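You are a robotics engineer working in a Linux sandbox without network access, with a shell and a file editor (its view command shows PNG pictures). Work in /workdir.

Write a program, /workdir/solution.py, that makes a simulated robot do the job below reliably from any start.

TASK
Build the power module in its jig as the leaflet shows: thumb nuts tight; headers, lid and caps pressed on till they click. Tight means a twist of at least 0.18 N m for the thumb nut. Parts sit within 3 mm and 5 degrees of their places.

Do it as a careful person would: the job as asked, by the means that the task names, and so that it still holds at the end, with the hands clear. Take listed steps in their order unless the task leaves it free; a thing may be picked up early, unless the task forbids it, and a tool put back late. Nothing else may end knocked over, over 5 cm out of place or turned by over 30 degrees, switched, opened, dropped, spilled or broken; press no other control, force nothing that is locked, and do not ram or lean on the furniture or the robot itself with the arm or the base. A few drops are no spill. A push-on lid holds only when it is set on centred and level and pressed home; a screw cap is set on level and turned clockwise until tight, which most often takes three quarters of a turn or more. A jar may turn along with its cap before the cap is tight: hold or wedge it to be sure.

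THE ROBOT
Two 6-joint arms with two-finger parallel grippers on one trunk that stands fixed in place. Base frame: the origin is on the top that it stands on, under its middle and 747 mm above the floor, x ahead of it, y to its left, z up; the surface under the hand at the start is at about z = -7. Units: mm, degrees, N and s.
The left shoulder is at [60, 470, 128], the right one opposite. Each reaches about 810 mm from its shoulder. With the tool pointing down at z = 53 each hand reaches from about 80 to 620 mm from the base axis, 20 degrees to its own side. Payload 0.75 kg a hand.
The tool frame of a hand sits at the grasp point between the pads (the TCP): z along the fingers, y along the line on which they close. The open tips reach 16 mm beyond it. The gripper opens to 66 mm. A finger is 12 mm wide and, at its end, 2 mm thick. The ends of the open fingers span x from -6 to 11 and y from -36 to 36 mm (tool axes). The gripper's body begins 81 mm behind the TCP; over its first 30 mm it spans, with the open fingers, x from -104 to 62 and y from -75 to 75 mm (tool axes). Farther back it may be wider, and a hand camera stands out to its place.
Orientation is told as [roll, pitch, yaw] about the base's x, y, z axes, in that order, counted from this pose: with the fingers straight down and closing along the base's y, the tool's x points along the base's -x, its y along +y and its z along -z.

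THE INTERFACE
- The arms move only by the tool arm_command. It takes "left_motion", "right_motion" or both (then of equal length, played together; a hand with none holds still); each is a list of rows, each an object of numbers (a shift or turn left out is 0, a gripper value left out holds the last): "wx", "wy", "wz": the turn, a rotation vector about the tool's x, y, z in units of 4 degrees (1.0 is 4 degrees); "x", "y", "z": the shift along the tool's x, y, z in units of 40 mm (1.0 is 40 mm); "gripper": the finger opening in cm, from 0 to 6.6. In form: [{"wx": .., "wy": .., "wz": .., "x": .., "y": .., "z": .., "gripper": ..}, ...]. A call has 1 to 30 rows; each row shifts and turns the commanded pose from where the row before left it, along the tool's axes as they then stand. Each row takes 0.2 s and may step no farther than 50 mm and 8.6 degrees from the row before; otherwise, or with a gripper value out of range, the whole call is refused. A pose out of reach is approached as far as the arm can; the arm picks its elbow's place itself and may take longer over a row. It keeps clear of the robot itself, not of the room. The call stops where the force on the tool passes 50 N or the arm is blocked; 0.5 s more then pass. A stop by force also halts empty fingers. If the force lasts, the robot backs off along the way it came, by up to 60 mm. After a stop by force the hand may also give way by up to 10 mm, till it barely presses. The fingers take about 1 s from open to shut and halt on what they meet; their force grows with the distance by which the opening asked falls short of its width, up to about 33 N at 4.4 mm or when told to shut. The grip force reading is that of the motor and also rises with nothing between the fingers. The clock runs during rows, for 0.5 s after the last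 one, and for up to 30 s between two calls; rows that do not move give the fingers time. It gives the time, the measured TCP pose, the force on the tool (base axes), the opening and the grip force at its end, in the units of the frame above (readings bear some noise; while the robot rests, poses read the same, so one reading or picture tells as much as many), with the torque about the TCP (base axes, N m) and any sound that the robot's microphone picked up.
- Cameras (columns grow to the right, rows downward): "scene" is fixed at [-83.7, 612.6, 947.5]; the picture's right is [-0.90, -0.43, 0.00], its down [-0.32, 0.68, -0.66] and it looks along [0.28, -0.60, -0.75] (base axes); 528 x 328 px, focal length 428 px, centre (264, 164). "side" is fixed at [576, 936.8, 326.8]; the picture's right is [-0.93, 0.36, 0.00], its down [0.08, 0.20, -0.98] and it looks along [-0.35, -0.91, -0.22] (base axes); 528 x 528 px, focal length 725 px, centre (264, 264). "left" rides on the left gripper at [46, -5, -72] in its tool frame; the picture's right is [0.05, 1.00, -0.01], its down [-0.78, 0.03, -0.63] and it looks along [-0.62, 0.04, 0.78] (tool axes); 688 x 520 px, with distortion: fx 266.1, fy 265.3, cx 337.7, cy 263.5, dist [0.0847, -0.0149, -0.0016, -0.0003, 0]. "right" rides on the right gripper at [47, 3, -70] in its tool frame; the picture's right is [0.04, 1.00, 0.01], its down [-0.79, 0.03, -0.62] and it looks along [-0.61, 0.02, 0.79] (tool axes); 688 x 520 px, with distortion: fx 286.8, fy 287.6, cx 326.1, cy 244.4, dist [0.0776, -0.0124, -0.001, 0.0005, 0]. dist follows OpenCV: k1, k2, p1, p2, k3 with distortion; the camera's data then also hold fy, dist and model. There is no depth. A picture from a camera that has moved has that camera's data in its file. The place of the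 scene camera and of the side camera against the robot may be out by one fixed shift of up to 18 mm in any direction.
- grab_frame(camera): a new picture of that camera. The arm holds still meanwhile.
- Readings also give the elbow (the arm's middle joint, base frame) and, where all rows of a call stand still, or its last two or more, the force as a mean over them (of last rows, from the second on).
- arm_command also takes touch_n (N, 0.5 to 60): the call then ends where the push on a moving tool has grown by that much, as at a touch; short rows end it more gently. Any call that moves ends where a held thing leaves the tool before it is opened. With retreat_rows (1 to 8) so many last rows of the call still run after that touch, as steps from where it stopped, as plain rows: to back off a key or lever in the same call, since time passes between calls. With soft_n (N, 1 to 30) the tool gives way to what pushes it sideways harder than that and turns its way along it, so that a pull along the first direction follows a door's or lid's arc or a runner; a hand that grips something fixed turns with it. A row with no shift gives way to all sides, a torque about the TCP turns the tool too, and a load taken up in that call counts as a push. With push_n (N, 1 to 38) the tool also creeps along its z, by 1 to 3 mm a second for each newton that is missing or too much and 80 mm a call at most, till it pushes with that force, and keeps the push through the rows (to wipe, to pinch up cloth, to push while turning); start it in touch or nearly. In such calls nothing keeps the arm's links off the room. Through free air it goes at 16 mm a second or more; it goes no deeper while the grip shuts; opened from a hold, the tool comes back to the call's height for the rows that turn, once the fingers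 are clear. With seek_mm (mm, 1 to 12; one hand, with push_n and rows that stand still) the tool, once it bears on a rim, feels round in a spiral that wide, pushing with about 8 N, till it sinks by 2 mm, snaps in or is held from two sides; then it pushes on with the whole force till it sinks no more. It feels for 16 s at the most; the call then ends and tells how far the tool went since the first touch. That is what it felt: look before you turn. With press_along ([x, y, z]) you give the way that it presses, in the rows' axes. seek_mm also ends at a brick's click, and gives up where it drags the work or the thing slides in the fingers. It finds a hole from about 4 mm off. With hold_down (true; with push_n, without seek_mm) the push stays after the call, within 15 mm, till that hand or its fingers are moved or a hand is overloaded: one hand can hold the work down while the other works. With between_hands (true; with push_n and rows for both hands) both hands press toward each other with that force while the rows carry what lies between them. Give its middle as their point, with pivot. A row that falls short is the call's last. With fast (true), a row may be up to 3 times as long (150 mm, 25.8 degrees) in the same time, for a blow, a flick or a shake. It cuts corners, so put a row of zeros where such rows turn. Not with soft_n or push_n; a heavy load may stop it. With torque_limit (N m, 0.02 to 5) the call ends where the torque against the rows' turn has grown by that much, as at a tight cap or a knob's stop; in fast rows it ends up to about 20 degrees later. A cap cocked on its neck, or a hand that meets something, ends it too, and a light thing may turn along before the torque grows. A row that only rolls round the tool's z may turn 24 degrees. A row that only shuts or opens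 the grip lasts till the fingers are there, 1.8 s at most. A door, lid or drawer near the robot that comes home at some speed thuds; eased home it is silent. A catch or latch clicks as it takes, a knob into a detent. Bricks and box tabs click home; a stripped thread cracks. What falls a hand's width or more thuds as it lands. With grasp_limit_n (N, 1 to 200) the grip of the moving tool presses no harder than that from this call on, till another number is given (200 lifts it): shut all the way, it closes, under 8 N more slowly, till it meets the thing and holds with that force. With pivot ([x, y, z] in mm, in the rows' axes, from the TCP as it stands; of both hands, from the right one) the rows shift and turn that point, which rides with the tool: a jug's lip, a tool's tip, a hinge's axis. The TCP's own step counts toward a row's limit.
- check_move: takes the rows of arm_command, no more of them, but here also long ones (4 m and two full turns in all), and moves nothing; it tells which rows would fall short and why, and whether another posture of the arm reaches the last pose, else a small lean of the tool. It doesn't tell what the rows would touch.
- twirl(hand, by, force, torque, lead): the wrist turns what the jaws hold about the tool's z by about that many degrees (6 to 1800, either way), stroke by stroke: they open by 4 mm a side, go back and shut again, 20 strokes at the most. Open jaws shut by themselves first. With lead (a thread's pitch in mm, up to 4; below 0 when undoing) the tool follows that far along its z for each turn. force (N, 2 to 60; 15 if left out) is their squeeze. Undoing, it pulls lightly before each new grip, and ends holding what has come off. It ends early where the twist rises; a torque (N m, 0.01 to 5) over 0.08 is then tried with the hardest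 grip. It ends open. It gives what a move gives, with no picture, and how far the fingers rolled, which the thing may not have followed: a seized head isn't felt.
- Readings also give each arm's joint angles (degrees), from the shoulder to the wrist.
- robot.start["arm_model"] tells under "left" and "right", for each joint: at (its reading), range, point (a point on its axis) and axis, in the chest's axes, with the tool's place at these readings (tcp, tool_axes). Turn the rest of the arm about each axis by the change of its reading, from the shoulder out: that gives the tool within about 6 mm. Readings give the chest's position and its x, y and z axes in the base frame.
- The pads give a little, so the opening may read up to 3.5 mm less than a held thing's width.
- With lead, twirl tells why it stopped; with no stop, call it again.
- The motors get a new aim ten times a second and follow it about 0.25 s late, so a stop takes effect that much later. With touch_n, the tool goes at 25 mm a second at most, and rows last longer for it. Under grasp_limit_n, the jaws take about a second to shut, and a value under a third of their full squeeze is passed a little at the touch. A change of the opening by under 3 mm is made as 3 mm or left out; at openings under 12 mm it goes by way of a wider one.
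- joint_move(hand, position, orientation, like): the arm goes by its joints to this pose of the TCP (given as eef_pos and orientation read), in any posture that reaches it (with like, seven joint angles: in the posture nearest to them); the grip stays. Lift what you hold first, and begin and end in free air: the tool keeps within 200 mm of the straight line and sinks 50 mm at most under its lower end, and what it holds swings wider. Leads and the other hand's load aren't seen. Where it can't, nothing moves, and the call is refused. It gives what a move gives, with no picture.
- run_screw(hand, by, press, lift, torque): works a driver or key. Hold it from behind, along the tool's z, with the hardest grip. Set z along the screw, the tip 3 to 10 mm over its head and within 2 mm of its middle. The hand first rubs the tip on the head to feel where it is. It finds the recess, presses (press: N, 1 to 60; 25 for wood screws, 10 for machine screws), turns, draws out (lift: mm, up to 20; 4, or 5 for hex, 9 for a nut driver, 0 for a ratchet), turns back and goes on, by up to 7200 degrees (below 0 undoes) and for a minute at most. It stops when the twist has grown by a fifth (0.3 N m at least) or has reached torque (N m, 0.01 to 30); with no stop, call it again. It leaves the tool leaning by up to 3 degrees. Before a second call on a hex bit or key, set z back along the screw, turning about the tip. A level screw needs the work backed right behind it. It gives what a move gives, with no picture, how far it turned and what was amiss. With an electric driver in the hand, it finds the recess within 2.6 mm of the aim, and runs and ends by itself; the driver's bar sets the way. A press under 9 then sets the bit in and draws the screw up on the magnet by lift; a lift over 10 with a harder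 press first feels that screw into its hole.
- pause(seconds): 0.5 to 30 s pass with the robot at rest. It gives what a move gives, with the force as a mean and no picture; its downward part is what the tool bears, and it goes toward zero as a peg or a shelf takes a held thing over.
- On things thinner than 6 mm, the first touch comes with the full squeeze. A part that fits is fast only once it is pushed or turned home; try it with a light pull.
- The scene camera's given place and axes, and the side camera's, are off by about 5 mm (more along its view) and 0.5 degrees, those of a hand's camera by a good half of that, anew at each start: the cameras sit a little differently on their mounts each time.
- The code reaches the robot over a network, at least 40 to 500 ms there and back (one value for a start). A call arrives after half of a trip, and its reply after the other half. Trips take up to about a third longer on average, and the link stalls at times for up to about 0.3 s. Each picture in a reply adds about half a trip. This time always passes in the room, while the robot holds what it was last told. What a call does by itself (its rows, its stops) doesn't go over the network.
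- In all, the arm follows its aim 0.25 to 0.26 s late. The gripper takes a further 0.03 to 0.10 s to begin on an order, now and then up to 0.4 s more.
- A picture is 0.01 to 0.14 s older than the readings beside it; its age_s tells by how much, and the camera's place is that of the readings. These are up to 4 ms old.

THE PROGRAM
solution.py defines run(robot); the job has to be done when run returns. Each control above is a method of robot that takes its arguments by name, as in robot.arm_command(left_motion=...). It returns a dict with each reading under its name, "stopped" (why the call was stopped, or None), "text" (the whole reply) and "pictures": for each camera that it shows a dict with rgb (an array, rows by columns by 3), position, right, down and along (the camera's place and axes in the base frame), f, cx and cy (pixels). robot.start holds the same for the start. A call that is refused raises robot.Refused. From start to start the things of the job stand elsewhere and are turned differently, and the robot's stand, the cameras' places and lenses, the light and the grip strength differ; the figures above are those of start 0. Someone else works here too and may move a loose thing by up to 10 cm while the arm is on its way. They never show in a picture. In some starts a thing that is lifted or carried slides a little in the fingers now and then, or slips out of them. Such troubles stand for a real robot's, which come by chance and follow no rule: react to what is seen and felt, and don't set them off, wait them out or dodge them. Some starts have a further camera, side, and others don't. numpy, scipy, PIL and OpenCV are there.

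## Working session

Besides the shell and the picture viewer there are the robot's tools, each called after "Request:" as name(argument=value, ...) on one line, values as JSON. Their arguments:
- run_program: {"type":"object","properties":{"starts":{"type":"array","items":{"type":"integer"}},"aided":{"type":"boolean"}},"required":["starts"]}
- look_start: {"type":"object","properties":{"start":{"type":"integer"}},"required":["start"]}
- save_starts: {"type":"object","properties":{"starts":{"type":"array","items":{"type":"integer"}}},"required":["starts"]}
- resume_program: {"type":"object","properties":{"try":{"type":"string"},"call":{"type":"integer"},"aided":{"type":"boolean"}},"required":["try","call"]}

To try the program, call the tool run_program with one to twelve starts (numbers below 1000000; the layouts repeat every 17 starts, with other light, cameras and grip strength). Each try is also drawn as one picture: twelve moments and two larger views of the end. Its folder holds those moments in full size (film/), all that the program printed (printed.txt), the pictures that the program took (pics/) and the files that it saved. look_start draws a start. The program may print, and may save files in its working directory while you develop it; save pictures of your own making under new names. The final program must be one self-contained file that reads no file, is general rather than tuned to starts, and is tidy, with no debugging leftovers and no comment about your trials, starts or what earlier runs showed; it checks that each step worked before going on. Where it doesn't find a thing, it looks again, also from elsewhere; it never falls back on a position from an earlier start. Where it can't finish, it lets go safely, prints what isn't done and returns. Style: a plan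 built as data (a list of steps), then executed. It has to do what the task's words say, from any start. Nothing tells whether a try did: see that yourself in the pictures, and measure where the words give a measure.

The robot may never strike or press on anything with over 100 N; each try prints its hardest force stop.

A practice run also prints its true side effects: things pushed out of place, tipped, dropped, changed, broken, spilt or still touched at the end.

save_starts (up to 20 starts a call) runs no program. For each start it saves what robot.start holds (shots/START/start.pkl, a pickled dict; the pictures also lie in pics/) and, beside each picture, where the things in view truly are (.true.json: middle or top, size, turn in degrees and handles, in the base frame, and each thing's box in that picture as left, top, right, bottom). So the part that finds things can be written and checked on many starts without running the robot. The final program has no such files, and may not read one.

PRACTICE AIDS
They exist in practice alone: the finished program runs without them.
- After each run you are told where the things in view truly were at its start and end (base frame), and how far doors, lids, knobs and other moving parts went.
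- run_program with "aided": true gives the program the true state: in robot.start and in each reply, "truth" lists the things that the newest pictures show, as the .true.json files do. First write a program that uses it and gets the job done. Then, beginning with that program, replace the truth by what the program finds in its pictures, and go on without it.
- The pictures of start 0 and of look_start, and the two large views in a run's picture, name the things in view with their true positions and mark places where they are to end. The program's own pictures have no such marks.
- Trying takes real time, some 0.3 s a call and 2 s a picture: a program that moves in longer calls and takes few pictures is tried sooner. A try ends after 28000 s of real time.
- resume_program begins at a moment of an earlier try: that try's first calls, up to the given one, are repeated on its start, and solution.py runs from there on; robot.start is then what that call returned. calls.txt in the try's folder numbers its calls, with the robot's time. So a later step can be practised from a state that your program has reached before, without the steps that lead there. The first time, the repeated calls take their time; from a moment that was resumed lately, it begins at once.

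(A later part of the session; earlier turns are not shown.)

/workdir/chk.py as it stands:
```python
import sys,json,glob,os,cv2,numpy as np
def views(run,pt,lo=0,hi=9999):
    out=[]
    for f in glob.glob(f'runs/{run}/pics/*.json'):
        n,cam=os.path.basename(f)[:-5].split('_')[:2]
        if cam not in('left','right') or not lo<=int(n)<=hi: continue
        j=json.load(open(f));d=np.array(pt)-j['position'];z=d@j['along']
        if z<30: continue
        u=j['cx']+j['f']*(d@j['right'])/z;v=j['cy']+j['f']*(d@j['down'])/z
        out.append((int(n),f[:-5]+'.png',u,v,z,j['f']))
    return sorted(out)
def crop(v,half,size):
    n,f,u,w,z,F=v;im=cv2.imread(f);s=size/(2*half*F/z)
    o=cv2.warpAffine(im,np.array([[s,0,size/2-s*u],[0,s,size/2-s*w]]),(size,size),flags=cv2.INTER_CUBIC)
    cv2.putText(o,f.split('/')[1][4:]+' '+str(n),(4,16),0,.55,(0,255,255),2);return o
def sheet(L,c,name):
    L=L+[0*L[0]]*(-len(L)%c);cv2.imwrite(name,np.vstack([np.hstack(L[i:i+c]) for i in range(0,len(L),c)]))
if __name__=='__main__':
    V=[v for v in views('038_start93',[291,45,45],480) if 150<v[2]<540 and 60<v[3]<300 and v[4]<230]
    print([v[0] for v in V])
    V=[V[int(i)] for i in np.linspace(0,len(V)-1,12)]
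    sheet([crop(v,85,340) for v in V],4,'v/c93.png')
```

View /workdir/v/c39.png

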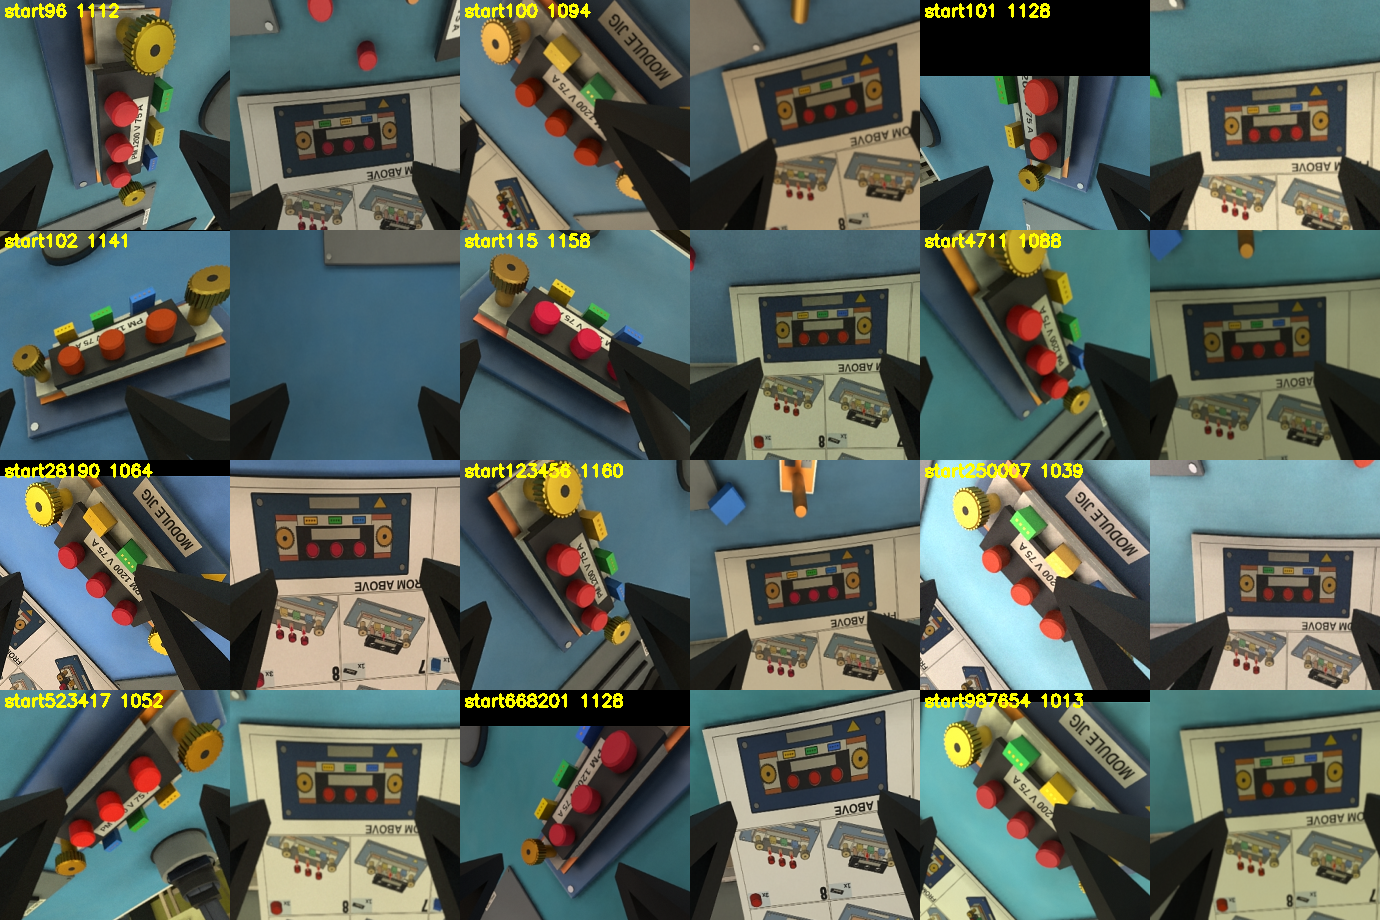

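View /workdir/v/c39b.png

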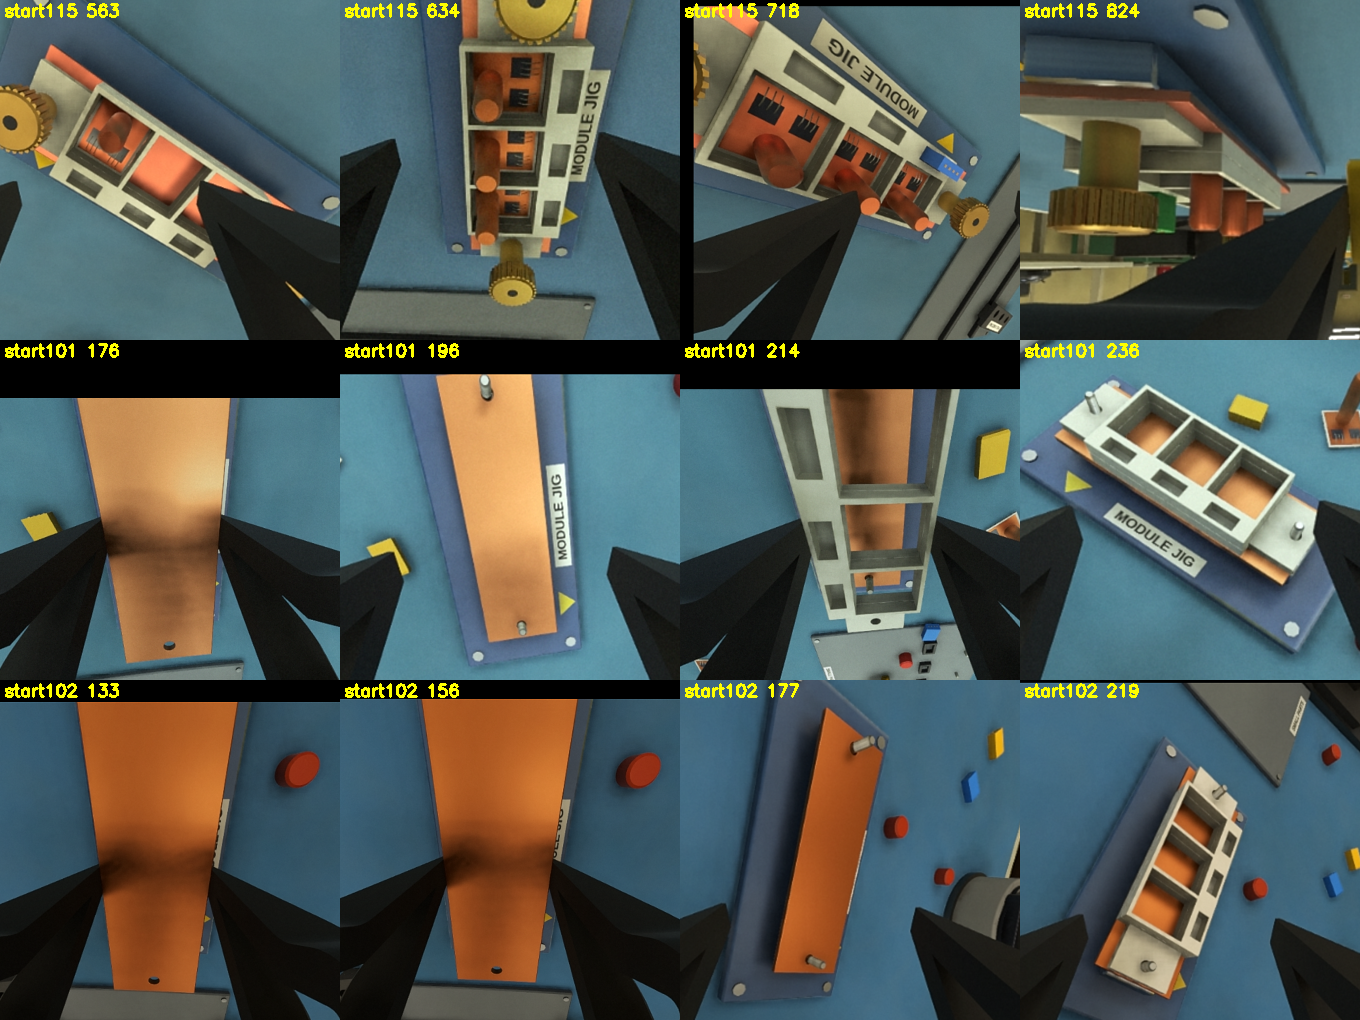

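```bash
cd /workdir && python3 - <<'E'
from chk import *
V=[v for v in views('039_start102',[530,-130,70],1,130) if 100<v[2]<590 and 30<v[3]<330]
V=sorted(V,key=lambda v:v[4])[:2];sheet([crop(v,150,520) for v in V],2,'v/c102.png')
E
grep -n "open(\|pickle\|truth\|#D\|DEV" solution.py; md5sum solution.py
```

```text
55b539da7e5036a19315858357d01841  solution.py
```

View /workdir/v/c102.png

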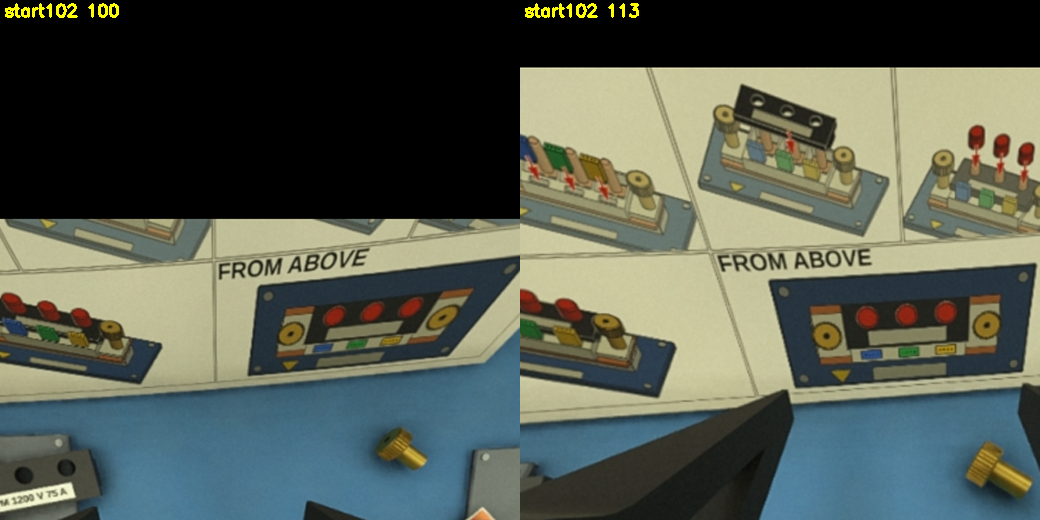

